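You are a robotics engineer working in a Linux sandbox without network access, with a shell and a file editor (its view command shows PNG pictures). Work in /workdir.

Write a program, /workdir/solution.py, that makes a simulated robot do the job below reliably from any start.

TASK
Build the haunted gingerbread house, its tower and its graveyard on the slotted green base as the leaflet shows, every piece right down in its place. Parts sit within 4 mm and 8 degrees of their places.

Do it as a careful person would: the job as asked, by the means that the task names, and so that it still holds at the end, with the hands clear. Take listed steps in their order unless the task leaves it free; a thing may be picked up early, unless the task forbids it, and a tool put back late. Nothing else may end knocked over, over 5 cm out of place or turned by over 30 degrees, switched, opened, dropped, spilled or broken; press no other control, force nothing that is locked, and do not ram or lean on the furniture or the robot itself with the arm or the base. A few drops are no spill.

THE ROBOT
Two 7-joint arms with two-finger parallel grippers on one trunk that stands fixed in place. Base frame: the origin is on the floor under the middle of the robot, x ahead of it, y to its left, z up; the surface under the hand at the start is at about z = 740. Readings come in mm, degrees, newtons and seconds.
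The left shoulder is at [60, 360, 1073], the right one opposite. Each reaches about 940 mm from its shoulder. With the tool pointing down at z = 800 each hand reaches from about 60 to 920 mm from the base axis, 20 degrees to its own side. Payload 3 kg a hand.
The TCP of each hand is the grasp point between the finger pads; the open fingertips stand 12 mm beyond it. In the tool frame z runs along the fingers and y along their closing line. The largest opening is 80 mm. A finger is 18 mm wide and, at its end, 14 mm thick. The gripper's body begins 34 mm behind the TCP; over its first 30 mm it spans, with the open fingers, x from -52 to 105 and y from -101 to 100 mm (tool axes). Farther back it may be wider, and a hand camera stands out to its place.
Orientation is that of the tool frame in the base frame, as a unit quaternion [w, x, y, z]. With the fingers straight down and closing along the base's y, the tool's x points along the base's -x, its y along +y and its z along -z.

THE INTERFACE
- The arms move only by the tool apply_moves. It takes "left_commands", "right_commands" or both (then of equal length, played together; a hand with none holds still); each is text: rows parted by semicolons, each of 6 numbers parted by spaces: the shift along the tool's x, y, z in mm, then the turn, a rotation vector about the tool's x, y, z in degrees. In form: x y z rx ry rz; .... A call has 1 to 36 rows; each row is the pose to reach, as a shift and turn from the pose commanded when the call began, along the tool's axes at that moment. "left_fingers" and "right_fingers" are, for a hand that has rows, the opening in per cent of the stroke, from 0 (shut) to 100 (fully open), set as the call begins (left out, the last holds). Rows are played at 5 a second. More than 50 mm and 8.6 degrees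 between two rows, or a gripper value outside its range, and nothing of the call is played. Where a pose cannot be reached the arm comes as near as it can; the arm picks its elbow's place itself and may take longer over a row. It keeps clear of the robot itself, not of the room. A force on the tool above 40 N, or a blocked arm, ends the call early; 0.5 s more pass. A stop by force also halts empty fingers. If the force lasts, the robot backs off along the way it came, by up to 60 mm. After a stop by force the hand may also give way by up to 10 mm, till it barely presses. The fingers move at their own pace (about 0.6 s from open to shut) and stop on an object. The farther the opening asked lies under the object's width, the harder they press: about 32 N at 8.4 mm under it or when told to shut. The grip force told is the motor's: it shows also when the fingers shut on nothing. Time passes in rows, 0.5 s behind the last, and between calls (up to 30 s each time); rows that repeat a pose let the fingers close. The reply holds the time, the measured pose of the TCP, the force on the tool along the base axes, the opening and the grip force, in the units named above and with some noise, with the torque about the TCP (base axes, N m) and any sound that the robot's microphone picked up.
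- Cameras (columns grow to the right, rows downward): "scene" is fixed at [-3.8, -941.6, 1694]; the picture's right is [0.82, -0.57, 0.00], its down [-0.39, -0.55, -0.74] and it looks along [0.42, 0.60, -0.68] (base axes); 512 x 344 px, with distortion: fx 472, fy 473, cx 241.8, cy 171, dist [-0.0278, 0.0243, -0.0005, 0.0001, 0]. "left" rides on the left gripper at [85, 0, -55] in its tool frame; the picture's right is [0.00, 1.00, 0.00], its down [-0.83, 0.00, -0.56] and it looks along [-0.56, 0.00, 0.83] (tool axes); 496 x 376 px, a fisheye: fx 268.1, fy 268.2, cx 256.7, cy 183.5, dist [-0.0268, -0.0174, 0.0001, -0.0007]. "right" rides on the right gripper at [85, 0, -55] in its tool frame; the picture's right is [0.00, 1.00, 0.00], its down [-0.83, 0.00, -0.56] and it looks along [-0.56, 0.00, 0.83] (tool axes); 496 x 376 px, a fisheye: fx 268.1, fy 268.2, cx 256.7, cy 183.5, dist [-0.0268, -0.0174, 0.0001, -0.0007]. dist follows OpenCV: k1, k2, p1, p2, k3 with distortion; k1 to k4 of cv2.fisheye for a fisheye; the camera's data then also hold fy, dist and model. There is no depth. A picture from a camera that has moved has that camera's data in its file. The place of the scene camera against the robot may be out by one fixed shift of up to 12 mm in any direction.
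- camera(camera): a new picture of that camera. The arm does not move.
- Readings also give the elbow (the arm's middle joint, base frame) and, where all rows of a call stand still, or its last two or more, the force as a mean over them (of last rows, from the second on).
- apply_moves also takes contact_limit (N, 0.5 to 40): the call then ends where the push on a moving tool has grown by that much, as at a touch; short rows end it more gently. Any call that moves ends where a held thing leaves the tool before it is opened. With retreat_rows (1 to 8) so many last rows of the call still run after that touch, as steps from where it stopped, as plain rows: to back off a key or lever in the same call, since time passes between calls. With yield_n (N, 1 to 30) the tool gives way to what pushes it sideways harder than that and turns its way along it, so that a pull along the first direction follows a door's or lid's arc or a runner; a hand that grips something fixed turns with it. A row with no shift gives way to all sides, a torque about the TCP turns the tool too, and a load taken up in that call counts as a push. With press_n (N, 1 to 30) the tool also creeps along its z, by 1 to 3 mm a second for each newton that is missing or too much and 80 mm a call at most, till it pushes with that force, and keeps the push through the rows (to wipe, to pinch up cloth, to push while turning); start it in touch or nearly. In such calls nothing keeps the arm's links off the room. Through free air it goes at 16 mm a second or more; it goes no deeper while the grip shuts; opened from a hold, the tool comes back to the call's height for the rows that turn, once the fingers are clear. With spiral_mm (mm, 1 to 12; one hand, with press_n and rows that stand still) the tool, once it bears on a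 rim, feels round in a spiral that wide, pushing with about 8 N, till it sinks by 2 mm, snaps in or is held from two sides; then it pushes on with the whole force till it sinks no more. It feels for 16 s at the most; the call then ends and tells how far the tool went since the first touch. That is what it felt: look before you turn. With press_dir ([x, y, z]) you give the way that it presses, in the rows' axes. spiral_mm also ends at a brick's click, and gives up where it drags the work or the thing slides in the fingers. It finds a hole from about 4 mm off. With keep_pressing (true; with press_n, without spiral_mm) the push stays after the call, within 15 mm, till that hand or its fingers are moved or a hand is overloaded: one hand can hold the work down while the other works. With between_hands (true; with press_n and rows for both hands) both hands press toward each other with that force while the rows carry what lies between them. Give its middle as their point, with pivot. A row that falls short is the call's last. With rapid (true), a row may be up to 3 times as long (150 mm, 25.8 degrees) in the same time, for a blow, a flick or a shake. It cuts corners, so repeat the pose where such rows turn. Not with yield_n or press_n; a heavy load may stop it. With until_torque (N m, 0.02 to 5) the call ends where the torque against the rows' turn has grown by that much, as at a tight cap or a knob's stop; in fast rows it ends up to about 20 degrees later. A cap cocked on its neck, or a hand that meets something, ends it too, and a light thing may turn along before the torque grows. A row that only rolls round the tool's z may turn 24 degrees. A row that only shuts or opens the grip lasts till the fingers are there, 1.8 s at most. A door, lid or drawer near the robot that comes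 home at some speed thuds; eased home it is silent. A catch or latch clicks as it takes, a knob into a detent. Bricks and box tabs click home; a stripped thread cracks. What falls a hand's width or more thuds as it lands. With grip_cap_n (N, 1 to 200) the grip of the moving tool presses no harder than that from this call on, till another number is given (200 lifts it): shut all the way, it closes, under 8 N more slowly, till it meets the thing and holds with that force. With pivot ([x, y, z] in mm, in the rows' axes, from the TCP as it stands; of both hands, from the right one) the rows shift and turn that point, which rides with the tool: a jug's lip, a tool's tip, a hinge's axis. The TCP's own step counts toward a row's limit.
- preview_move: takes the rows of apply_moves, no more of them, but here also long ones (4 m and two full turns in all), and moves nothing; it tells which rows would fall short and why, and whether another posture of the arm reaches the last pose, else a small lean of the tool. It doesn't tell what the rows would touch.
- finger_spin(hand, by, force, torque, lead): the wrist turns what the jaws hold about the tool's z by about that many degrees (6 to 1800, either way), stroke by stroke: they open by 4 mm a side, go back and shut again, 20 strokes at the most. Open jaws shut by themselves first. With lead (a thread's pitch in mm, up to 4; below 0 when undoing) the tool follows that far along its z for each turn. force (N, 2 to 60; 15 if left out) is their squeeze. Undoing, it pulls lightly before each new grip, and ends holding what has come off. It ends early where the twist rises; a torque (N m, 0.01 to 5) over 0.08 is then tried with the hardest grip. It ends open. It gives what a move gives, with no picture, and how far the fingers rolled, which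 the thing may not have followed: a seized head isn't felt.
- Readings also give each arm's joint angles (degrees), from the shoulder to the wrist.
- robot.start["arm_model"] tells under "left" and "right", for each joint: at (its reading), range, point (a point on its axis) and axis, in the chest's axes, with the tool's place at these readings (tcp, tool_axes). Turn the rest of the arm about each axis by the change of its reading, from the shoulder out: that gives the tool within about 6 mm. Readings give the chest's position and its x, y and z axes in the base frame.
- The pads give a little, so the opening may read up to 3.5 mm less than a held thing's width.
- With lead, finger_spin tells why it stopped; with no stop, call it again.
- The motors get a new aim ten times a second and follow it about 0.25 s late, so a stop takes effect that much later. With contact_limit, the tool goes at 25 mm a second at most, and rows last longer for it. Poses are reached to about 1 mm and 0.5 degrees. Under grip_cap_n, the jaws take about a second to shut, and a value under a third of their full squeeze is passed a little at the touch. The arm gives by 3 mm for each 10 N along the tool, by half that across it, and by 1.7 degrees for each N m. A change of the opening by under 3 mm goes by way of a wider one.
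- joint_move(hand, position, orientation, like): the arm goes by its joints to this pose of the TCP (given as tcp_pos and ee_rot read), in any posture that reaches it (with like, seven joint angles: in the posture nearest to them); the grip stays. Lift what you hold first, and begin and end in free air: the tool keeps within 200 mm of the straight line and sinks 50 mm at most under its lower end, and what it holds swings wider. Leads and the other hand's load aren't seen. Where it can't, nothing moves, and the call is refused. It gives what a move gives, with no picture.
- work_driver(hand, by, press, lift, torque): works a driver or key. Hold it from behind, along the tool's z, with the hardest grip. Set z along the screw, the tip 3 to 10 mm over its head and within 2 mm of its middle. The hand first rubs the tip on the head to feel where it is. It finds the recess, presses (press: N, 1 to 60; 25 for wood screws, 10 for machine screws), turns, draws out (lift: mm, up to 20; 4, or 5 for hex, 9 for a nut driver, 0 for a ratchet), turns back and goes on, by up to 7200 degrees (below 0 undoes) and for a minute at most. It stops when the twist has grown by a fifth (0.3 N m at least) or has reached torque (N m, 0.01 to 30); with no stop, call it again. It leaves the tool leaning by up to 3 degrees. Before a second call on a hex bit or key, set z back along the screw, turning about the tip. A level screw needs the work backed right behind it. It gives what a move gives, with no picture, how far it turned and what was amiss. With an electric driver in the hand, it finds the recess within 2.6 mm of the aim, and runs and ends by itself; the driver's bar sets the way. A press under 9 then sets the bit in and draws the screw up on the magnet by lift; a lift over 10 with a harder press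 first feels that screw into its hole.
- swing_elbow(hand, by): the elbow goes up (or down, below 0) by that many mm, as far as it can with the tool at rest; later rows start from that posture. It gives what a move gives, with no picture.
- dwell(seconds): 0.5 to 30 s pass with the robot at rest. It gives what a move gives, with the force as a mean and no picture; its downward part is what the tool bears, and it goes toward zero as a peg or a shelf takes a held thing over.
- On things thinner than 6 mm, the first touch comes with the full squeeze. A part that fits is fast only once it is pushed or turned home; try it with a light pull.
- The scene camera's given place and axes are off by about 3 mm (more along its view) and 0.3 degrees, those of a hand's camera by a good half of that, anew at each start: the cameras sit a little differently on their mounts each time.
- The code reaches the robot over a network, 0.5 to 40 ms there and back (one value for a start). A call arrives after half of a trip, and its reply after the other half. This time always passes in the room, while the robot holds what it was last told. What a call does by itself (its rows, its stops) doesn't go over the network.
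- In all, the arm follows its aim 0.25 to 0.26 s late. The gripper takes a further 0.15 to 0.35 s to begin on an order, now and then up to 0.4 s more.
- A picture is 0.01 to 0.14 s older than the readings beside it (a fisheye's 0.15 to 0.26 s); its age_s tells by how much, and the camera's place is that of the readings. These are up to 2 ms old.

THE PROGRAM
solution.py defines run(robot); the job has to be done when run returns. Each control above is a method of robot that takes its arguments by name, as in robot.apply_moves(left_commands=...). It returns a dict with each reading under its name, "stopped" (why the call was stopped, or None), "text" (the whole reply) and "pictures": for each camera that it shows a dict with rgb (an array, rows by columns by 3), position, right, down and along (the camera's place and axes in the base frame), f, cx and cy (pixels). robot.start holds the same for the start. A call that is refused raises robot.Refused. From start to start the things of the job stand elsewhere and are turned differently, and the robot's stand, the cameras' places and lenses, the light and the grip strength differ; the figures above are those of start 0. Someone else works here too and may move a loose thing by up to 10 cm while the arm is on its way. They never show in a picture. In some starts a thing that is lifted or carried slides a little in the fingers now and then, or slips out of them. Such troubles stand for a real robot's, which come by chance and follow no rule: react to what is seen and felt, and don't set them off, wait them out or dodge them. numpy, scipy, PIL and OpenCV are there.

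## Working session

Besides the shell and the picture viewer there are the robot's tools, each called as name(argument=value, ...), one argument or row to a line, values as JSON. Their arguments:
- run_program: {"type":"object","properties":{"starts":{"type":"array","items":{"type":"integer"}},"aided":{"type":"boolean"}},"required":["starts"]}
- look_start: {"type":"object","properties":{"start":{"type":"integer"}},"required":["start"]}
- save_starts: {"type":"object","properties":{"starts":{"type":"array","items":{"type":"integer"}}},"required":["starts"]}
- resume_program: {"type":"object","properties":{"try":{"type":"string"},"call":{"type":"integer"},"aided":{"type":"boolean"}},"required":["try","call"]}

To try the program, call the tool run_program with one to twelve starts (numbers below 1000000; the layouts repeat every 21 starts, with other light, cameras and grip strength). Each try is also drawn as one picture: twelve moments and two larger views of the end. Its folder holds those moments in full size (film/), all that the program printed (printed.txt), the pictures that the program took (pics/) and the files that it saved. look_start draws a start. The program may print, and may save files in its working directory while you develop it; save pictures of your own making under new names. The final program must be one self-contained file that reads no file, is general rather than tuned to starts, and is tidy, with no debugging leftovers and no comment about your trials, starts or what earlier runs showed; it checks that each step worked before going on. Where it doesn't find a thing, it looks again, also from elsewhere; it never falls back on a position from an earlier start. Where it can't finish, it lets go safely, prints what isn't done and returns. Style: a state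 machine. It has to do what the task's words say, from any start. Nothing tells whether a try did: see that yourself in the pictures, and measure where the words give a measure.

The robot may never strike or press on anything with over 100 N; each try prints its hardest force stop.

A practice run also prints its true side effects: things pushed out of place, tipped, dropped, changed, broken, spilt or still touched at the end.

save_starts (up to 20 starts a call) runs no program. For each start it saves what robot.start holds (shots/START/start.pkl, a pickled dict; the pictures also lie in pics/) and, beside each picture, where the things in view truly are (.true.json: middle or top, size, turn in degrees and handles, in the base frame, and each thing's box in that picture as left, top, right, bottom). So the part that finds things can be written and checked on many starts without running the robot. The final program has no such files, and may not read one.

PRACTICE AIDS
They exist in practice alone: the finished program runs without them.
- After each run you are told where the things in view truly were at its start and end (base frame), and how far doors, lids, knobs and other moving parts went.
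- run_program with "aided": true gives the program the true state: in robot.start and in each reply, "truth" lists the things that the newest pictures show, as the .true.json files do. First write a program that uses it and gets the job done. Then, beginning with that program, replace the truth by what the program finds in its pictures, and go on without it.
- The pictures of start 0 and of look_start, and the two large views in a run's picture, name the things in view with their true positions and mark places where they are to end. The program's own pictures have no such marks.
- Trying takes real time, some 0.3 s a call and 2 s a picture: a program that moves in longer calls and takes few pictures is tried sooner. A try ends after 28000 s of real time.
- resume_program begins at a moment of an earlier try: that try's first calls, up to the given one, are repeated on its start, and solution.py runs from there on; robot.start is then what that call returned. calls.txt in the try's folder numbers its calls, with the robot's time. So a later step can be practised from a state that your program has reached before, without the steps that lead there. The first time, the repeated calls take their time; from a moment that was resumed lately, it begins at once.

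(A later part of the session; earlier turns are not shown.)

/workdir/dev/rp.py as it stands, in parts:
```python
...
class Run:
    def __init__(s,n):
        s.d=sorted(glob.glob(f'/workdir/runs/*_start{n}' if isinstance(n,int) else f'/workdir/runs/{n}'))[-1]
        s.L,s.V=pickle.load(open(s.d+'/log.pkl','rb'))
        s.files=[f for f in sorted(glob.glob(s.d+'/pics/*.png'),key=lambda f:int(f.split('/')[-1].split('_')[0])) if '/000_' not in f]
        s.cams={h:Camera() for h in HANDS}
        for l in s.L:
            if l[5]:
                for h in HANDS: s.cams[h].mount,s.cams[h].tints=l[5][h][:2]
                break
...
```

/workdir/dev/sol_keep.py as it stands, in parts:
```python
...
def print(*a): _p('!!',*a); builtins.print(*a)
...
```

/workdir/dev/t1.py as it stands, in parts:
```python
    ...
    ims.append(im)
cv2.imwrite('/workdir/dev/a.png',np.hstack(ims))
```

run_program(
  starts=[315,316,317,318,319,320,321,322,323,324,325],
)

```text
start 315: the program ran to its end; ended at 1095 s after 606 calls; force stops 0; side effects: none; picture: runs/033_start315/film.png
truly, at the start (base frame, mm): slotted garden base middle [630.0, -92.0, 760.0], turned -90.0 degrees; door gable middle [640.0, 123.0, 813.0], turned -90.0 degrees; window gable middle [730.0, 123.0, 813.0], turned -90.0 degrees; side wall middle [585.0, 123.0, 789.0], turned -90.0 degrees; side wall middle [640.0, 228.0, 789.0], turned -90.0 degrees; biscuit tree middle [730.0, 228.0, 805.0], turned -90.0 degrees; fence middle [530.0, 123.0, 775.0], turned -90.0 degrees; fence middle [585.0, 228.0, 775.0], turned -90.0 degrees; gravestone middle [518.0, -287.0, 778.0], turned -90.0 degrees; gravestone middle [518.0, -345.0, 778.0], turned -90.0 degrees; gravestone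 middle [518.0, -403.0, 778.0], turned -90.0 degrees; chocolate roof middle [752.0, -343.0, 788.0], turned -58.0 degrees; chimney middle [602.0, -516.0, 757.0], turned -123.0 degrees; wide tower drum middle [474.0, -88.0, 783.0], turned -145.0 degrees; slim tower drum middle [525.0, -528.0, 756.0], turned -1.0 degrees; spire middle [499.0, -231.0, 781.0], turned 82.0 degrees
truly, at the end (base frame, mm): slotted garden base middle [630.0, -92.0, 760.0], turned -90.0 degrees; door gable middle [626.0, -67.0, 817.0], turned -90.0 degrees; window gable middle [695.0, -67.0, 817.0], turned -90.0 degrees; side wall middle [660.0, -109.0, 793.0], turned 0.0 degrees; side wall middle [660.0, -25.0, 793.0], turned 0.0 degrees; biscuit tree middle [670.0, 18.0, 809.0], turned -90.0 degrees; fence middle [554.0, -163.0, 779.0], turned -90.0 degrees; fence middle [554.0, -2.0, 779.0], turned 89.0 degrees; gravestone middle [595.0, -124.0, 782.0], turned -90.0 degrees; gravestone middle [594.0, -201.0, 782.0], turned 90.0 degrees; gravestone middle [594.0, -161.0, 782.0], turned -89.0 degrees; chocolate roof middle [661.0, -67.0, 858.0], turned 90.0 degrees; chimney middle [661.0, -67.0, 903.0], turned 90.0 degrees; wide tower drum middle [672.0, -164.0, 790.0], turned -91.0 degrees; slim tower drum middle [672.0, -165.0, 836.0], turned 89.0 degrees; spire middle [671.0, -164.0, 880.0], turned 125.0 degrees

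start 316: the program ran to its end; ended at 1035 s after 610 calls; force stops 0; side effects: none; picture: runs/033_start316/film.png
truly, at the start (base frame, mm): slotted garden base middle [580.0, 58.0, 760.0], turned -90.0 degrees; door gable middle [590.0, 273.0, 813.0], turned -90.0 degrees; window gable middle [680.0, 273.0, 813.0], turned -90.0 degrees; side wall middle [535.0, 273.0, 789.0], turned -90.0 degrees; side wall middle [590.0, 378.0, 789.0], turned -90.0 degrees; biscuit tree middle [680.0, 378.0, 805.0], turned -90.0 degrees; fence middle [480.0, 273.0, 775.0], turned -90.0 degrees; fence middle [535.0, 378.0, 775.0], turned -90.0 degrees; gravestone middle [468.0, -137.0, 778.0], turned -90.0 degrees; gravestone middle [468.0, -195.0, 778.0], turned -90.0 degrees; gravestone middle [468.0, -253.0, 778.0], turned -90.0 degrees; chocolate roof middle [715.0, -279.0, 788.0], turned 114.0 degrees; chimney middle [442.0, -327.0, 769.0], turned -36.0 degrees; wide tower drum middle [536.0, -368.0, 760.0], turned -167.0 degrees; slim tower drum middle [650.0, -165.0, 777.0], turned 95.0 degrees; spire middle [418.0, -132.0, 781.0], turned 53.0 degrees
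truly, at the end (base frame, mm): slotted garden base middle [580.0, 58.0, 760.0], turned -90.0 degrees; door gable middle [575.0, 83.0, 817.0], turned -90.0 degrees; window gable middle [645.0, 83.0, 817.0], turned -90.0 degrees; side wall middle [610.0, 42.0, 793.0], turned -1.0 degrees; side wall middle [610.0, 124.0, 793.0], turned 180.0 degrees; biscuit tree middle [620.0, 169.0, 809.0], turned 90.0 degrees; fence middle [504.0, 148.0, 779.0], turned -90.0 degrees; fence middle [504.0, -12.0, 779.0], turned -90.0 degrees; gravestone middle [544.0, -49.0, 782.0], turned -90.0 degrees; gravestone middle [544.0, -11.0, 782.0], turned -91.0 degrees; gravestone middle [544.0, 26.0, 782.0], turned 90.0 degrees; chocolate roof middle [612.0, 83.0, 858.0], turned -90.0 degrees; chimney middle [611.0, 83.0, 903.0], turned -89.0 degrees; wide tower drum middle [623.0, -14.0, 790.0], turned 89.0 degrees; slim tower drum middle [623.0, -14.0, 836.0], turned -179.0 degrees; spire middle [624.0, -14.0, 880.0], turned -163.0 degrees

start 317: the program ran to its end; ended at 1067 s after 628 calls; force stops 0; side effects: none; picture: runs/033_start317/film.png
truly, at the start (base frame, mm): slotted garden base middle [630.0, -42.0, 760.0], turned -90.0 degrees; door gable middle [640.0, 173.0, 813.0], turned -90.0 degrees; window gable middle [730.0, 173.0, 813.0], turned -90.0 degrees; side wall middle [585.0, 173.0, 789.0], turned -90.0 degrees; side wall middle [640.0, 278.0, 789.0], turned -90.0 degrees; biscuit tree middle [730.0, 278.0, 805.0], turned -90.0 degrees; fence middle [530.0, 173.0, 775.0], turned -90.0 degrees; fence middle [585.0, 278.0, 775.0], turned -90.0 degrees; gravestone middle [518.0, -237.0, 778.0], turned -90.0 degrees; gravestone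 middle [518.0, -295.0, 778.0], turned -90.0 degrees; gravestone middle [518.0, -353.0, 778.0], turned -90.0 degrees; chocolate roof middle [790.0, -348.0, 788.0], turned -97.0 degrees; chimney middle [779.0, -211.0, 769.0], turned -140.0 degrees; wide tower drum middle [479.0, -64.0, 783.0], turned 141.0 degrees; slim tower drum middle [720.0, -498.0, 756.0], turned -165.0 degrees; spire middle [767.0, -115.0, 781.0], turned 62.0 degrees
truly, at the end (base frame, mm): slotted garden base middle [630.0, -42.0, 760.0], turned -90.0 degrees; door gable middle [625.0, -17.0, 817.0], turned -90.0 degrees; side wall middle [660.0, -59.0, 793.0], turned -179.0 degrees; biscuit tree middle [670.0, 68.0, 809.0], turned -90.0 degrees; fence middle [554.0, 48.0, 779.0], turned 90.0 degrees; fence middle [554.0, -113.0, 779.0], turned -90.0 degrees; gravestone middle [595.0, -150.0, 782.0], turned 90.0 degrees; gravestone middle [594.0, -74.0, 782.0], turned -90.0 degrees; gravestone middle [595.0, -112.0, 782.0], turned -90.0 degrees; chocolate roof middle [660.0, -17.0, 858.0], turned 90.0 degrees; chimney middle [660.0, -17.0, 903.0], turned 90.0 degrees; wide tower drum middle [672.0, -113.0, 790.0], turned 89.0 degrees; slim tower drum middle [672.0, -113.0, 836.0], turned 0.0 degrees; spire middle [671.0, -113.0, 880.0], turned 100.0 degrees; meringue ghost middle [597.0, 66.0, 784.0], turned -89.0 degrees; sugar pumpkin middle [590.0, 24.0, 778.0], turned 11.0 degrees

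start 318: the program ran to its end; ended at 2135 s after 950 calls; force stops 0; side effects: none; picture: runs/033_start318/film.png
truly, at the start (base frame, mm): slotted garden base middle [800.0, -47.0, 760.0], turned 3.0 degrees; door gable middle [790.0, 123.0, 813.0], turned -90.0 degrees; window gable middle [880.0, 123.0, 813.0], turned -90.0 degrees; side wall middle [735.0, 123.0, 789.0], turned -90.0 degrees; side wall middle [790.0, 228.0, 789.0], turned -90.0 degrees; biscuit tree middle [880.0, 228.0, 805.0], turned -90.0 degrees; fence middle [680.0, 123.0, 775.0], turned -90.0 degrees; fence middle [735.0, 228.0, 775.0], turned -90.0 degrees; gravestone middle [668.0, -287.0, 778.0], turned -90.0 degrees; gravestone middle [668.0, -345.0, 778.0], turned -90.0 degrees; gravestone middle [668.0, -403.0, 778.0], turned -90.0 degrees; chocolate roof middle [816.0, -518.0, 783.0], turned 97.0 degrees; chimney middle [769.0, -210.0, 769.0], turned -126.0 degrees; wide tower drum middle [940.0, -236.0, 783.0], turned 133.0 degrees; slim tower drum middle [715.0, -522.0, 756.0], turned -180.0 degrees; spire middle [854.0, -247.0, 781.0], turned 153.0 degrees
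truly, at the end (base frame, mm): slotted garden base middle [778.0, -46.0, 760.0], turned 4.0 degrees; door gable middle [790.0, 123.0, 813.0], turned -90.0 degrees; window gable middle [880.0, 123.0, 813.0], turned -90.0 degrees; side wall middle [792.0, -14.0, 803.0], turned 94.0 degrees; side wall middle [726.0, 112.0, 768.0], turned 90.0 degrees; biscuit tree middle [880.0, 228.0, 805.0], turned -90.0 degrees; fence middle [679.0, 123.0, 775.0], turned -90.0 degrees; fence middle [735.0, 228.0, 775.0], turned -90.0 degrees; gravestone middle [668.0, -287.0, 778.0], turned -90.0 degrees; gravestone middle [668.0, -345.0, 778.0], turned -90.0 degrees; gravestone middle [668.0, -403.0, 778.0], turned -90.0 degrees; chocolate roof middle [816.0, -518.0, 783.0], turned 97.0 degrees; chimney middle [720.0, -427.0, 773.0], turned 90.0 degrees; wide tower drum middle [940.0, -236.0, 783.0], turned 133.0 degrees; slim tower drum middle [715.0, -522.0, 756.0], turned -180.0 degrees; spire middle [854.0, -247.0, 781.0], turned 153.0 degrees
carry: the right arm was stopped on its way: stopped in row 7 (right hand): the held thing left the tool; the commanded pose is now the measured one
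insert: the side wall stopped 5 mm short
insert: the side wall stopped 5 mm short
insert: the side wall stopped 5 mm short
insert: the side wall stopped 6 mm short
insert: the side wall stopped 6 mm short
insert: the side wall stopped 6 mm short
insert: the side wall stopped 5 mm short
insert: the side wall stopped 5 mm short
insert: the side wall stopped 5 mm short
insert: the side wall stopped 6 mm short
check: the side wall does not sit right
not done: step 2, side wall
not done: step 2, side wall
not done: step 2, window gable
not done: step 3, door gable
not done: step 4, roof
not done: step 5, wide drum
not done: step 5, slim drum
not done: step 6, spire
not done: step 6, chimney
not done: step 7, pumpkin
not done: step 7, ghost
not done: step 7, tree
not done: step 8, gravestone
not done: step 8, gravestone
not done: step 8, gravestone
not done: step 9, fence
not done: step 9, fence

start 319: the program ran to its end; ended at 1169 s after 659 calls; force stops 0; side effects: none; picture: runs/033_start319/film.png
truly, at the start (base frame, mm): slotted garden base middle [730.0, -42.0, 760.0], turned -90.0 degrees; door gable middle [740.0, 173.0, 813.0], turned -90.0 degrees; window gable middle [830.0, 173.0, 813.0], turned -90.0 degrees; side wall middle [685.0, 173.0, 789.0], turned -90.0 degrees; side wall middle [740.0, 278.0, 789.0], turned -90.0 degrees; biscuit tree middle [830.0, 278.0, 805.0], turned -90.0 degrees; fence middle [630.0, 173.0, 775.0], turned -90.0 degrees; fence middle [685.0, 278.0, 775.0], turned -90.0 degrees; gravestone middle [618.0, -237.0, 778.0], turned -90.0 degrees; gravestone middle [618.0, -295.0, 778.0], turned -90.0 degrees; gravestone middle [618.0, -353.0, 778.0], turned -90.0 degrees; chocolate roof middle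 [899.0, -339.0, 783.0], turned 28.0 degrees; chimney middle [692.0, -428.0, 769.0], turned -127.0 degrees; wide tower drum middle [583.0, -161.0, 783.0], turned 174.0 degrees; slim tower drum middle [570.0, -324.0, 777.0], turned -92.0 degrees; spire middle [884.0, -98.0, 781.0], turned -25.0 degrees
truly, at the end (base frame, mm): slotted garden base middle [730.0, -42.0, 760.0], turned -90.0 degrees; door gable middle [725.0, -17.0, 817.0], turned -90.0 degrees; window gable middle [796.0, -17.0, 817.0], turned -90.0 degrees; side wall middle [760.0, -59.0, 793.0], turned 0.0 degrees; side wall middle [760.0, 25.0, 793.0], turned 0.0 degrees; biscuit tree middle [770.0, 68.0, 809.0], turned -90.0 degrees; fence middle [654.0, 48.0, 779.0], turned 90.0 degrees; fence middle [654.0, -113.0, 779.0], turned -90.0 degrees; gravestone middle [694.0, -74.0, 782.0], turned -90.0 degrees; gravestone middle [694.0, -150.0, 782.0], turned 90.0 degrees; gravestone middle [694.0, -112.0, 782.0], turned -90.0 degrees; chocolate roof middle [760.0, -17.0, 858.0], turned 90.0 degrees; chimney middle [760.0, -17.0, 903.0], turned 180.0 degrees; wide tower drum middle [772.0, -113.0, 790.0], turned -90.0 degrees; slim tower drum middle [773.0, -113.0, 836.0], turned -1.0 degrees; spire middle [773.0, -113.0, 880.0], turned 98.0 degrees
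carry: the right arm was stopped on its way: stopped in row 19 (right hand): the held thing left the tool; the commanded pose is now the measured one
carry: the left arm was stopped on its way: stopped in row 3 (left hand): the held thing left the tool; the commanded pose is now the measured one

start 320: the program ran to its end; ended at 1076 s after 606 calls; force stops 0; side effects: none; picture: runs/033_start320/film.png
truly, at the start (base frame, mm): slotted garden base middle [630.0, 58.0, 760.0], turned -90.0 degrees; door gable middle [640.0, 273.0, 813.0], turned -90.0 degrees; window gable middle [730.0, 273.0, 813.0], turned -90.0 degrees; side wall middle [585.0, 273.0, 789.0], turned -90.0 degrees; side wall middle [640.0, 378.0, 789.0], turned -90.0 degrees; biscuit tree middle [730.0, 378.0, 805.0], turned -90.0 degrees; fence middle [530.0, 273.0, 775.0], turned -90.0 degrees; fence middle [585.0, 378.0, 775.0], turned -90.0 degrees; gravestone middle [518.0, -137.0, 778.0], turned -90.0 degrees; gravestone middle [518.0, -195.0, 778.0], turned -90.0 degrees; gravestone middle [518.0, -253.0, 778.0], turned -90.0 degrees; chocolate roof middle [757.0, -186.0, 783.0], turned 180.0 degrees; chimney middle [513.0, -354.0, 757.0], turned -50.0 degrees; wide tower drum middle [496.0, 41.0, 783.0], turned -131.0 degrees; slim tower drum middle [763.0, 34.0, 777.0], turned 13.0 degrees; spire middle [692.0, -357.0, 767.0], turned -51.0 degrees
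truly, at the end (base frame, mm): slotted garden base middle [630.0, 58.0, 760.0], turned -90.0 degrees; door gable middle [625.0, 83.0, 817.0], turned -90.0 degrees; window gable middle [695.0, 83.0, 817.0], turned -90.0 degrees; side wall middle [660.0, 42.0, 793.0], turned 0.0 degrees; side wall middle [660.0, 125.0, 793.0], turned 180.0 degrees; biscuit tree middle [670.0, 168.0, 809.0], turned -90.0 degrees; fence middle [554.0, 148.0, 779.0], turned -89.0 degrees; fence middle [554.0, -12.0, 779.0], turned -91.0 degrees; gravestone middle [594.0, -50.0, 782.0], turned -90.0 degrees; gravestone middle [594.0, -11.0, 782.0], turned -90.0 degrees; gravestone middle [594.0, 26.0, 782.0], turned 90.0 degrees; chocolate roof middle [662.0, 83.0, 858.0], turned -90.0 degrees; chimney middle [662.0, 83.0, 903.0], turned 180.0 degrees; wide tower drum middle [672.0, -13.0, 790.0], turned 0.0 degrees; slim tower drum middle [672.0, -13.0, 836.0], turned -90.0 degrees; spire middle [672.0, -12.0, 880.0], turned 59.0 degrees

start 321: the program ran to its end; ended at 1050 s after 595 calls; force stops 0; side effects: none; picture: runs/033_start321/film.png
truly, at the start (base frame, mm): slotted garden base middle [630.0, 108.0, 760.0], turned -90.0 degrees; door gable middle [640.0, 323.0, 813.0], turned -90.0 degrees; window gable middle [730.0, 323.0, 813.0], turned -90.0 degrees; side wall middle [585.0, 323.0, 789.0], turned -90.0 degrees; side wall middle [640.0, 428.0, 789.0], turned -90.0 degrees; biscuit tree middle [730.0, 428.0, 805.0], turned -90.0 degrees; fence middle [530.0, 323.0, 775.0], turned -90.0 degrees; fence middle [585.0, 428.0, 775.0], turned -90.0 degrees; gravestone middle [518.0, -87.0, 778.0], turned -90.0 degrees; gravestone middle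 [518.0, -145.0, 778.0], turned -90.0 degrees; gravestone middle [518.0, -203.0, 778.0], turned -90.0 degrees; chocolate roof middle [805.0, -215.0, 787.0], turned -118.0 degrees; chimney middle [769.0, -46.0, 769.0], turned -113.0 degrees; wide tower drum middle [497.0, -12.0, 783.0], turned 30.0 degrees; slim tower drum middle [764.0, 12.0, 777.0], turned -56.0 degrees; spire middle [692.0, -144.0, 779.0], turned 136.0 degrees
truly, at the end (base frame, mm): slotted garden base middle [633.0, 108.0, 760.0], turned -90.0 degrees; door gable middle [628.0, 133.0, 817.0], turned -90.0 degrees; side wall middle [662.0, 91.0, 793.0], turned 0.0 degrees; side wall middle [663.0, 174.0, 793.0], turned 180.0 degrees; biscuit tree middle [673.0, 217.0, 809.0], turned 90.0 degrees; fence middle [556.0, 38.0, 779.0], turned -90.0 degrees; fence middle [557.0, 198.0, 779.0], turned -89.0 degrees; gravestone middle [596.0, -1.0, 782.0], turned -91.0 degrees; gravestone middle [596.0, 76.0, 782.0], turned 90.0 degrees; gravestone middle [596.0, 38.0, 782.0], turned -91.0 degrees; chocolate roof middle [663.0, 133.0, 858.0], turned -90.0 degrees; chimney middle [663.0, 133.0, 903.0], turned -90.0 degrees; wide tower drum middle [674.0, 36.0, 790.0], turned -1.0 degrees; slim tower drum middle [674.0, 36.0, 836.0], turned 1.0 degrees; spire middle [674.0, 37.0, 880.0], turned -173.0 degrees; meringue ghost middle [600.0, 216.0, 784.0], turned -87.0 degrees
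looking: no free way for the right arm

start 322: the program ran to its end; ended at 1429 s after 727 calls; force stops 0; side effects: none; picture: runs/033_start322/film.png
truly, at the start (base frame, mm): slotted garden base middle [630.0, 58.0, 760.0], turned -90.0 degrees; door gable middle [640.0, 273.0, 813.0], turned -90.0 degrees; window gable middle [730.0, 273.0, 813.0], turned -90.0 degrees; side wall middle [585.0, 273.0, 789.0], turned -90.0 degrees; side wall middle [640.0, 378.0, 789.0], turned -90.0 degrees; biscuit tree middle [730.0, 378.0, 805.0], turned -90.0 degrees; fence middle [530.0, 273.0, 775.0], turned -90.0 degrees; fence middle [585.0, 378.0, 775.0], turned -90.0 degrees; gravestone middle [518.0, -137.0, 778.0], turned -90.0 degrees; gravestone middle [518.0, -195.0, 778.0], turned -90.0 degrees; gravestone middle [518.0, -253.0, 778.0], turned -90.0 degrees; chocolate roof middle [786.0, -127.0, 788.0], turned -95.0 degrees; chimney middle [473.0, -89.0, 769.0], turned 151.0 degrees; wide tower drum middle [499.0, -331.0, 783.0], turned -47.0 degrees; slim tower drum middle [696.0, -273.0, 777.0], turned -176.0 degrees; spire middle [790.0, -278.0, 781.0], turned 33.0 degrees
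truly, at the end (base frame, mm): slotted garden base middle [630.0, 58.0, 760.0], turned -90.0 degrees; door gable middle [625.0, 83.0, 817.0], turned -90.0 degrees; side wall middle [660.0, 41.0, 793.0], turned 0.0 degrees; side wall middle [660.0, 125.0, 793.0], turned 180.0 degrees; biscuit tree middle [669.0, 168.0, 809.0], turned -90.0 degrees; fence middle [554.0, -12.0, 779.0], turned -90.0 degrees; fence middle [554.0, 149.0, 779.0], turned -90.0 degrees; gravestone middle [594.0, -50.0, 782.0], turned -90.0 degrees; gravestone middle [594.0, -11.0, 782.0], turned -90.0 degrees; gravestone middle [594.0, 27.0, 782.0], turned 90.0 degrees; chocolate roof middle [661.0, 83.0, 858.0], turned -90.0 degrees; chimney middle [661.0, 83.0, 903.0], turned 180.0 degrees; wide tower drum middle [673.0, -14.0, 790.0], turned -89.0 degrees; slim tower drum middle [673.0, -14.0, 836.0], turned -2.0 degrees; spire middle [674.0, -14.0, 880.0], turned -105.0 degrees; meringue ghost middle [596.0, 166.0, 784.0], turned -87.0 degrees
carry: the right arm was stopped on its way: stopped in row 8 (right hand): the held thing left the tool; the commanded pose is now the measured one
carry: the right arm was stopped on its way: stopped in row 2 (right hand): the held thing left the tool; the commanded pose is now the measured one
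pick: the fingers did not close on the fence

start 323: the program ran to its end; ended at 1295 s after 666 calls; force stops 0; side effects: none; picture: runs/033_start323/film.png
truly, at the start (base frame, mm): slotted garden base middle [680.0, 8.0, 760.0], turned -90.0 degrees; door gable middle [690.0, 223.0, 813.0], turned -90.0 degrees; window gable middle [780.0, 223.0, 813.0], turned -90.0 degrees; side wall middle [635.0, 223.0, 789.0], turned -90.0 degrees; side wall middle [690.0, 328.0, 789.0], turned -90.0 degrees; biscuit tree middle [780.0, 328.0, 805.0], turned -90.0 degrees; fence middle [580.0, 223.0, 775.0], turned -90.0 degrees; fence middle [635.0, 328.0, 775.0], turned -90.0 degrees; gravestone middle [568.0, -187.0, 778.0], turned -90.0 degrees; gravestone middle [568.0, -245.0, 778.0], turned -90.0 degrees; gravestone middle [568.0, -303.0, 778.0], turned -90.0 degrees; chocolate roof middle [820.0, -289.0, 783.0], turned 8.0 degrees; chimney middle [532.0, -203.0, 769.0], turned 175.0 degrees; wide tower drum middle [654.0, -404.0, 771.0], turned -165.0 degrees; slim tower drum middle [828.0, -44.0, 777.0], turned -88.0 degrees; spire middle [735.0, -195.0, 781.0], turned 9.0 degrees
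truly, at the end (base frame, mm): slotted garden base middle [680.0, 8.0, 760.0], turned -90.0 degrees; door gable middle [675.0, 33.0, 817.0], turned -90.0 degrees; window gable middle [745.0, 33.0, 817.0], turned -90.0 degrees; side wall middle [711.0, -8.0, 793.0], turned 0.0 degrees; side wall middle [710.0, 75.0, 793.0], turned 0.0 degrees; biscuit tree middle [721.0, 118.0, 809.0], turned -90.0 degrees; fence middle [604.0, -62.0, 779.0], turned 90.0 degrees; fence middle [604.0, 99.0, 779.0], turned 90.0 degrees; gravestone middle [644.0, -100.0, 782.0], turned 90.0 degrees; gravestone middle [644.0, -24.0, 782.0], turned -90.0 degrees; gravestone middle [645.0, -62.0, 782.0], turned -90.0 degrees; chocolate roof middle [712.0, 33.0, 859.0], turned 90.0 degrees; chimney middle [712.0, 33.0, 903.0], turned 0.0 degrees; wide tower drum middle [723.0, -63.0, 790.0], turned -92.0 degrees; slim tower drum middle [724.0, -63.0, 836.0], turned -179.0 degrees; spire middle [724.0, -63.0, 880.0], turned 8.0 degrees

start 324: the program ran to its end; ended at 1269 s after 669 calls; force stops 0; side effects: none; picture: runs/033_start324/film.png
truly, at the start (base frame, mm): slotted garden base middle [730.0, -42.0, 760.0], turned -90.0 degrees; door gable middle [740.0, 173.0, 813.0], turned -90.0 degrees; window gable middle [830.0, 173.0, 813.0], turned -90.0 degrees; side wall middle [685.0, 173.0, 789.0], turned -90.0 degrees; side wall middle [740.0, 278.0, 789.0], turned -90.0 degrees; biscuit tree middle [830.0, 278.0, 805.0], turned -90.0 degrees; fence middle [630.0, 173.0, 775.0], turned -90.0 degrees; fence middle [685.0, 278.0, 775.0], turned -90.0 degrees; gravestone middle [618.0, -237.0, 778.0], turned -90.0 degrees; gravestone middle [618.0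, -295.0, 778.0], turned -90.0 degrees; gravestone middle [618.0, -353.0, 778.0], turned -90.0 degrees; chocolate roof middle [847.0, -301.0, 788.0], turned -96.0 degrees; chimney middle [735.0, -468.0, 757.0], turned 44.0 degrees; wide tower drum middle [863.0, 50.0, 783.0], turned 33.0 degrees; slim tower drum middle [601.0, -95.0, 777.0], turned -79.0 degrees; spire middle [571.0, -269.0, 781.0], turned -78.0 degrees
truly, at the end (base frame, mm): slotted garden base middle [730.0, -42.0, 760.0], turned -90.0 degrees; door gable middle [725.0, -16.0, 817.0], turned -90.0 degrees; window gable middle [795.0, -17.0, 817.0], turned -90.0 degrees; side wall middle [760.0, -59.0, 793.0], turned 0.0 degrees; side wall middle [761.0, 24.0, 793.0], turned 0.0 degrees; biscuit tree middle [770.0, 69.0, 809.0], turned -90.0 degrees; fence middle [654.0, -112.0, 779.0], turned 90.0 degrees; fence middle [654.0, 49.0, 779.0], turned 90.0 degrees; gravestone middle [695.0, -74.0, 782.0], turned -90.0 degrees; gravestone middle [695.0, -150.0, 782.0], turned 90.0 degrees; gravestone middle [694.0, -112.0, 782.0], turned -92.0 degrees; chocolate roof middle [761.0, -17.0, 858.0], turned -90.0 degrees; chimney middle [761.0, -16.0, 903.0], turned 90.0 degrees; wide tower drum middle [772.0, -114.0, 790.0], turned 0.0 degrees; slim tower drum middle [772.0, -115.0, 836.0], turned 2.0 degrees; spire middle [771.0, -115.0, 880.0], turned 145.0 degrees
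carry: the right arm was stopped on its way: stopped in row 22 (right hand): the held thing left the tool; the commanded pose is now the measured one

start 325: the program ran to its end; ended at 1016 s after 593 calls; force stops 0; side effects: none; picture: runs/033_start325/film.png
truly, at the start (base frame, mm): slotted garden base middle [580.0, 58.0, 760.0], turned -90.0 degrees; door gable middle [590.0, 273.0, 813.0], turned -90.0 degrees; window gable middle [680.0, 273.0, 813.0], turned -90.0 degrees; side wall middle [535.0, 273.0, 789.0], turned -90.0 degrees; side wall middle [590.0, 378.0, 789.0], turned -90.0 degrees; biscuit tree middle [680.0, 378.0, 805.0], turned -90.0 degrees; fence middle [480.0, 273.0, 775.0], turned -90.0 degrees; fence middle [535.0, 378.0, 775.0], turned -90.0 degrees; gravestone middle [468.0, -137.0, 778.0], turned -90.0 degrees; gravestone middle [468.0, -195.0, 778.0], turned -90.0 degrees; gravestone middle [468.0, -253.0, 778.0], turned -90.0 degrees; chocolate roof middle [678.0, -204.0, 788.0], turned -90.0 degrees; chimney middle [461.0, -361.0, 757.0], turned -168.0 degrees; wide tower drum middle [696.0, -317.0, 783.0], turned -166.0 degrees; slim tower drum middle [545.0, -365.0, 765.0], turned -157.0 degrees; spire middle [621.0, -355.0, 769.0], turned -25.0 degrees
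truly, at the end (base frame, mm): slotted garden base middle [580.0, 58.0, 760.0], turned -90.0 degrees; door gable middle [575.0, 83.0, 817.0], turned -90.0 degrees; window gable middle [645.0, 82.0, 817.0], turned -90.0 degrees; side wall middle [610.0, 42.0, 793.0], turned 0.0 degrees; biscuit tree middle [620.0, 168.0, 809.0], turned -90.0 degrees; fence middle [504.0, 148.0, 779.0], turned -90.0 degrees; fence middle [504.0, -13.0, 779.0], turned -90.0 degrees; gravestone middle [544.0, -50.0, 782.0], turned -89.0 degrees; gravestone middle [544.0, -12.0, 782.0], turned -89.0 degrees; gravestone middle [544.0, 26.0, 782.0], turned 90.0 degrees; chocolate roof middle [611.0, 83.0, 858.0], turned 90.0 degrees; chimney middle [611.0, 83.0, 903.0], turned -91.0 degrees; wide tower drum middle [622.0, -14.0, 790.0], turned -1.0 degrees; slim tower drum middle [622.0, -14.0, 836.0], turned 1.0 degrees; spire middle [622.0, -15.0, 880.0], turned -70.0 degrees; meringue ghost middle [546.0, 165.0, 784.0], turned -91.0 degrees
```

```bash
cd /workdir; ls runs | grep 033; ls runs/033_start318/pics | wc -l; ls runs/033_start318/film; grep -n camera runs/033_start318/calls.txt | awk '{printf "%s:%s ", $1,$2}' | cut -c1-3000
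```

```text
033_start315
033_start316
033_start317
033_start318
033_start319
033_start320
033_start321
033_start322
033_start323
033_start324
033_start325
368
00_0s.png
01_43s.png
02_141s.png
03_211s.png
04_305s.png
05_498s.png
06_702s.png
07_1075s.png
08_1272s.png
09_1499s.png
10_1866s.png
11_2135s.png
2:2:1.1 3:3:1.1 6:6:4.6 9:9:8.5 12:12:11.5 15:15:16.0 19:19:23.9 22:22:27.6 25:25:31.0 28:28:38.0 31:31:44.5 36:36:84.8 39:39:89.9 43:43:102.5 48:48:114.7 51:51:121.5 54:54:126.6 57:57:133.6 60:60:142.0 65:65:148.9 70:70:157.2 76:76:185.1 86:86:203.4 98:98:219.1 104:104:237.8 112:112:255.3 113:113:255.3 123:123:266.5 124:124:266.6 130:130:281.3 141:141:297.1 145:145:309.8 148:148:330.4 153:153:351.9 163:163:367.7 164:164:367.7 174:174:379.6 175:175:379.7 180:180:394.6 186:186:404.1 194:194:421.5 197:197:425.6 200:200:428.8 203:203:434.0 207:207:443.2 210:210:447.4 213:213:450.6 216:216:456.9 220:220:467.2 224:224:487.8 227:227:499.1 231:231:514.2 244:244:542.2 245:245:542.2 252:252:559.5 253:253:559.6 265:265:587.0 266:266:587.1 271:271:602.1 275:275:612.0 278:278:619.4 281:281:624.7 284:284:634.1 290:290:663.2 301:301:691.4 302:302:691.4 319:319:738.1 320:320:738.1 330:330:749.4 331:331:749.4 338:338:769.8 344:344:779.2 349:349:796.0 353:353:806.6 357:357:821.0 361:361:830.9 365:365:844.8 368:368:849.9 371:371:854.9 376:376:871.3 389:389:891.0 390:390:891.0 406:406:932.6 407:407:932.6 424:424:974.6 425:425:974.7 442:442:1021.4 443:443:1021.5 453:453:1033.2 454:454:1033.2 459:459:1048.5 470:470:1067.1 471:471:1067.2 489:489:1114.3 490:490:1114.4 508:508:1160.2 509:509:1160.3 524:524:1195.8 525:525:1195.9 535:535:1207.8 536:536:1207.9 542:542:1228.8 552:552:1245.5 553:553:1245.6 569:569:1285.1 570:570:1285.1 586:586:1324.0 587:587:1324.1 603:603:1372.1 604:604:1372.1 618:618:1400.0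 619:619:1400.1 634:634:1434.4 635:635:1434.5 645:645:1446.7 646:646:1446.7 653:653:1464.9 659:659:1474.4 666:666:1487.8 669:669:1492.0 672:672:1495.1 675:675:1500.1 679:679:1511.2 682:682:1516.1 685:685:1520.2 688:688:1527.0 691:691:1533.9 695:695:1555.2 698:698:1575.4 703:703:1604.1 714:714:1621.4 715:715:1621.4 725:725:1632.9 726:726:1633.0 733:733:1656.0 739:739:1665.6 745:745:1681.5 748:748:1685.5 751:751:1688.7 754:754:1693.7 758:758:1704.0 761:761:1708.1 764:764:1711.5 767:767:1718.0 770:770:1724.7 774:774:1744.0 779:779:1769.8 788:788:1784.8 789:789:1784.8 797:797:1794.7 798:798:1794.7 804:804:1807.9 811:811:1818.0 817:817:1830.7 820:820:1834.8 823:823:1838.2 826:826:1842.9 831:831:1853.9 834:834:1858.0 837:837:1861.1 840:840:1866.7 843:843:1873.7 847:847:1893.6 851:851:1899.1 854:854:1908.1 858:858:1929.7 861:861:1937.2 865:865:1945.5 868:868:1950.6 874:874:1968.9 882:882:1982.7 883:883:1982.7 900:900:2025.2 901:901:2025.2 912:912:2055.9 913:913:2056.0 919:919:2068.2 923:923:2076.9 930:930:2096.8 942:942:2115.7 943:943:2115.8 
```

View /workdir/runs/033_start318/film.png

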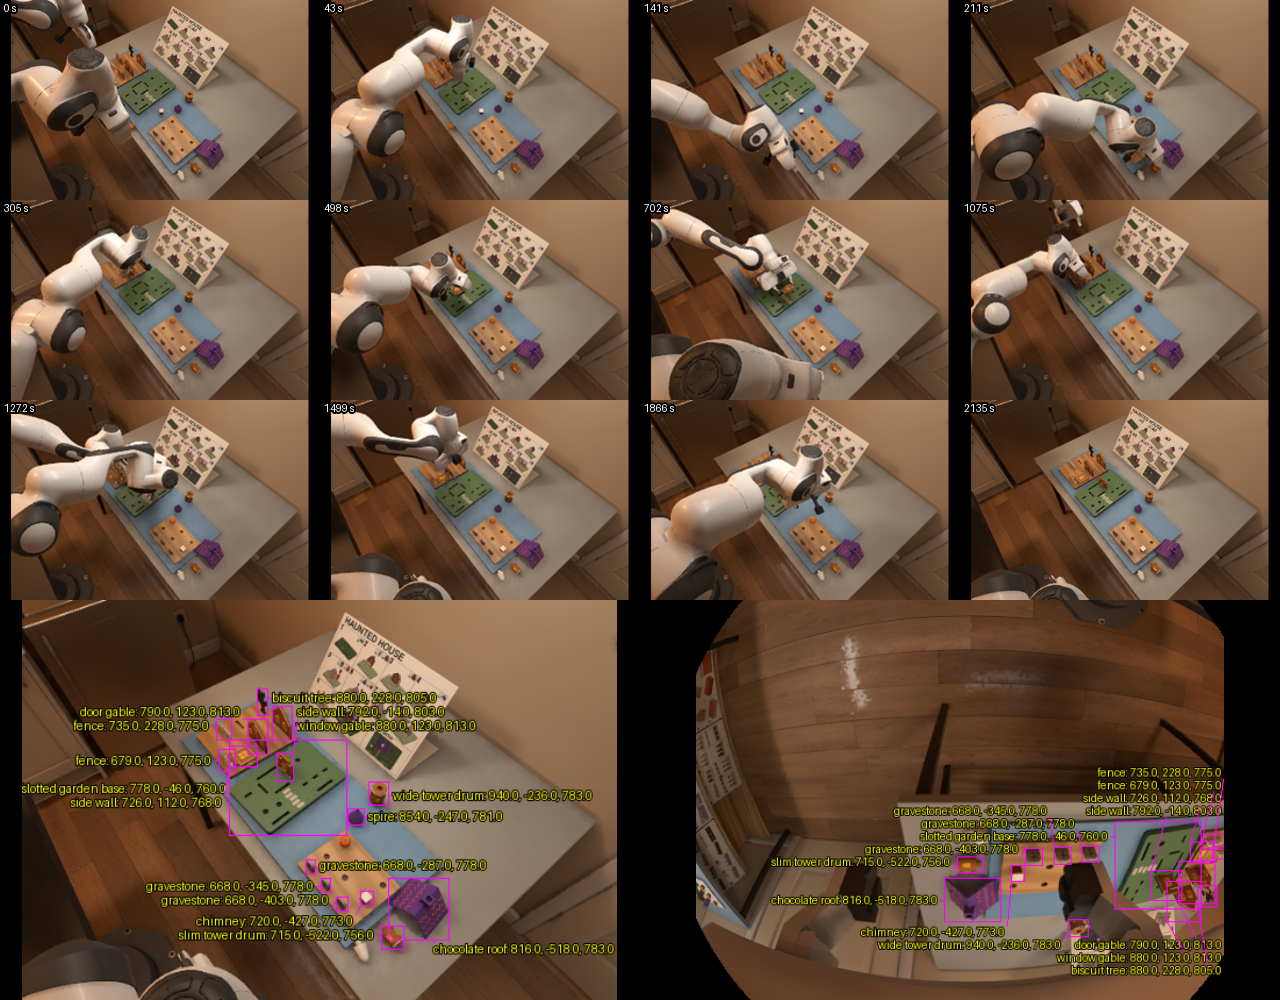

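```bash
cd /workdir/dev; cat > cs.py <<'E'
import sys,glob,cv2,numpy as np
d='/workdir/runs/'+sys.argv[1]
files=[f for f in sorted(glob.glob(d+'/pics/*.png'),key=lambda f:int(f.split('/')[-1].split('_')[0])) if '/000_' not in f]
calls=[l.split() for l in open(d+'/calls.txt') if 'camera' in l]
t0,t1=float(sys.argv[2]),float(sys.argv[3]); k=float(sys.argv[4]) if len(sys.argv)>4 else 0.75
ims=[]
for n,(f,c) in enumerate(zip(files,calls)):
    if t0<=float(c[1])<=t1:
        im=cv2.resize(cv2.imread(f),None,fx=k,fy=k,interpolation=cv2.INTER_AREA)
        cv2.putText(im,f"p{n+1} c{c[0]} {c[1]}s {f.split('_')[-1][0]}",(3,14),0,0.5,(0,255,255),1); ims.append(im)
cols=int(1500//ims[0].shape[1])
while len(ims)%cols: ims.append(0*ims[0])
cv2.imwrite('/workdir/dev/a.png',np.vstack([np.hstack(ims[i:i+cols]) for i in range(0,len(ims),cols)]))
print(len(files),len(calls),len(ims))
E
python cs.py 033_start318 290 422
```

```text
181 181 12
```

View /workdir/dev/a.png

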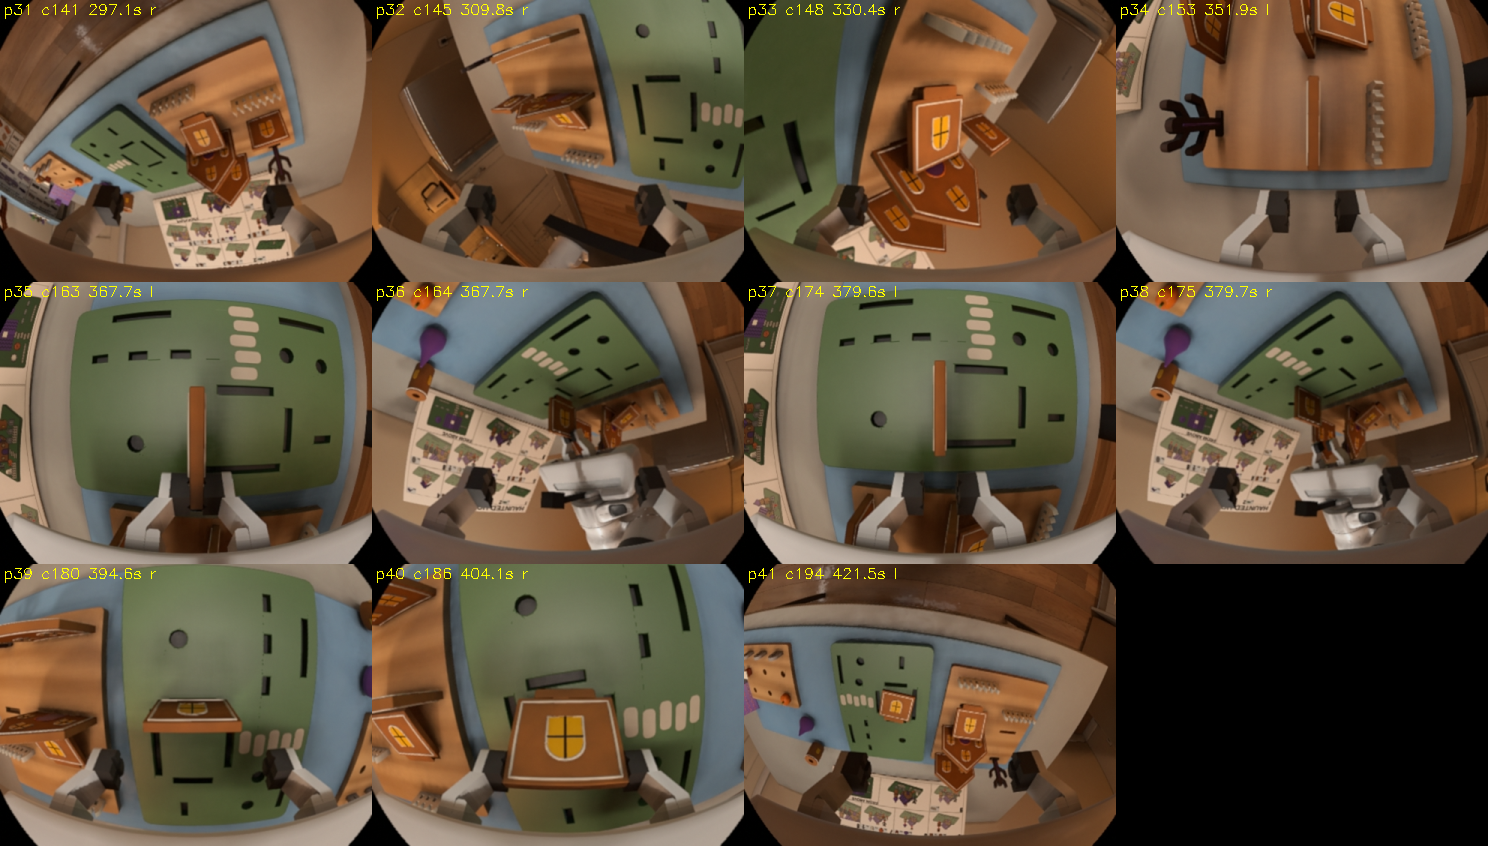

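```bash
cd /workdir/dev; python cs.py 033_start318 480 780; sed -n 178,194p ../runs/033_start318/calls.txt | tr '\n' ';'
```

```text
181 181 24
178 393.6 s apply_moves;179 394.6 s dwell;180 394.6 s camera;181 396.0 s apply_moves;182 397.7 s apply_moves;183 399.5 s apply_moves;184 403.0 s apply_moves;185 404.1 s dwell;186 404.1 s camera;187 406.0 s apply_moves;188 407.5 s apply_moves;189 413.4 s apply_moves;190 414.9 s apply_moves;191 416.3 s apply_moves;192 420.5 s apply_moves;193 421.5 s dwell;194 421.5 s camera;
```

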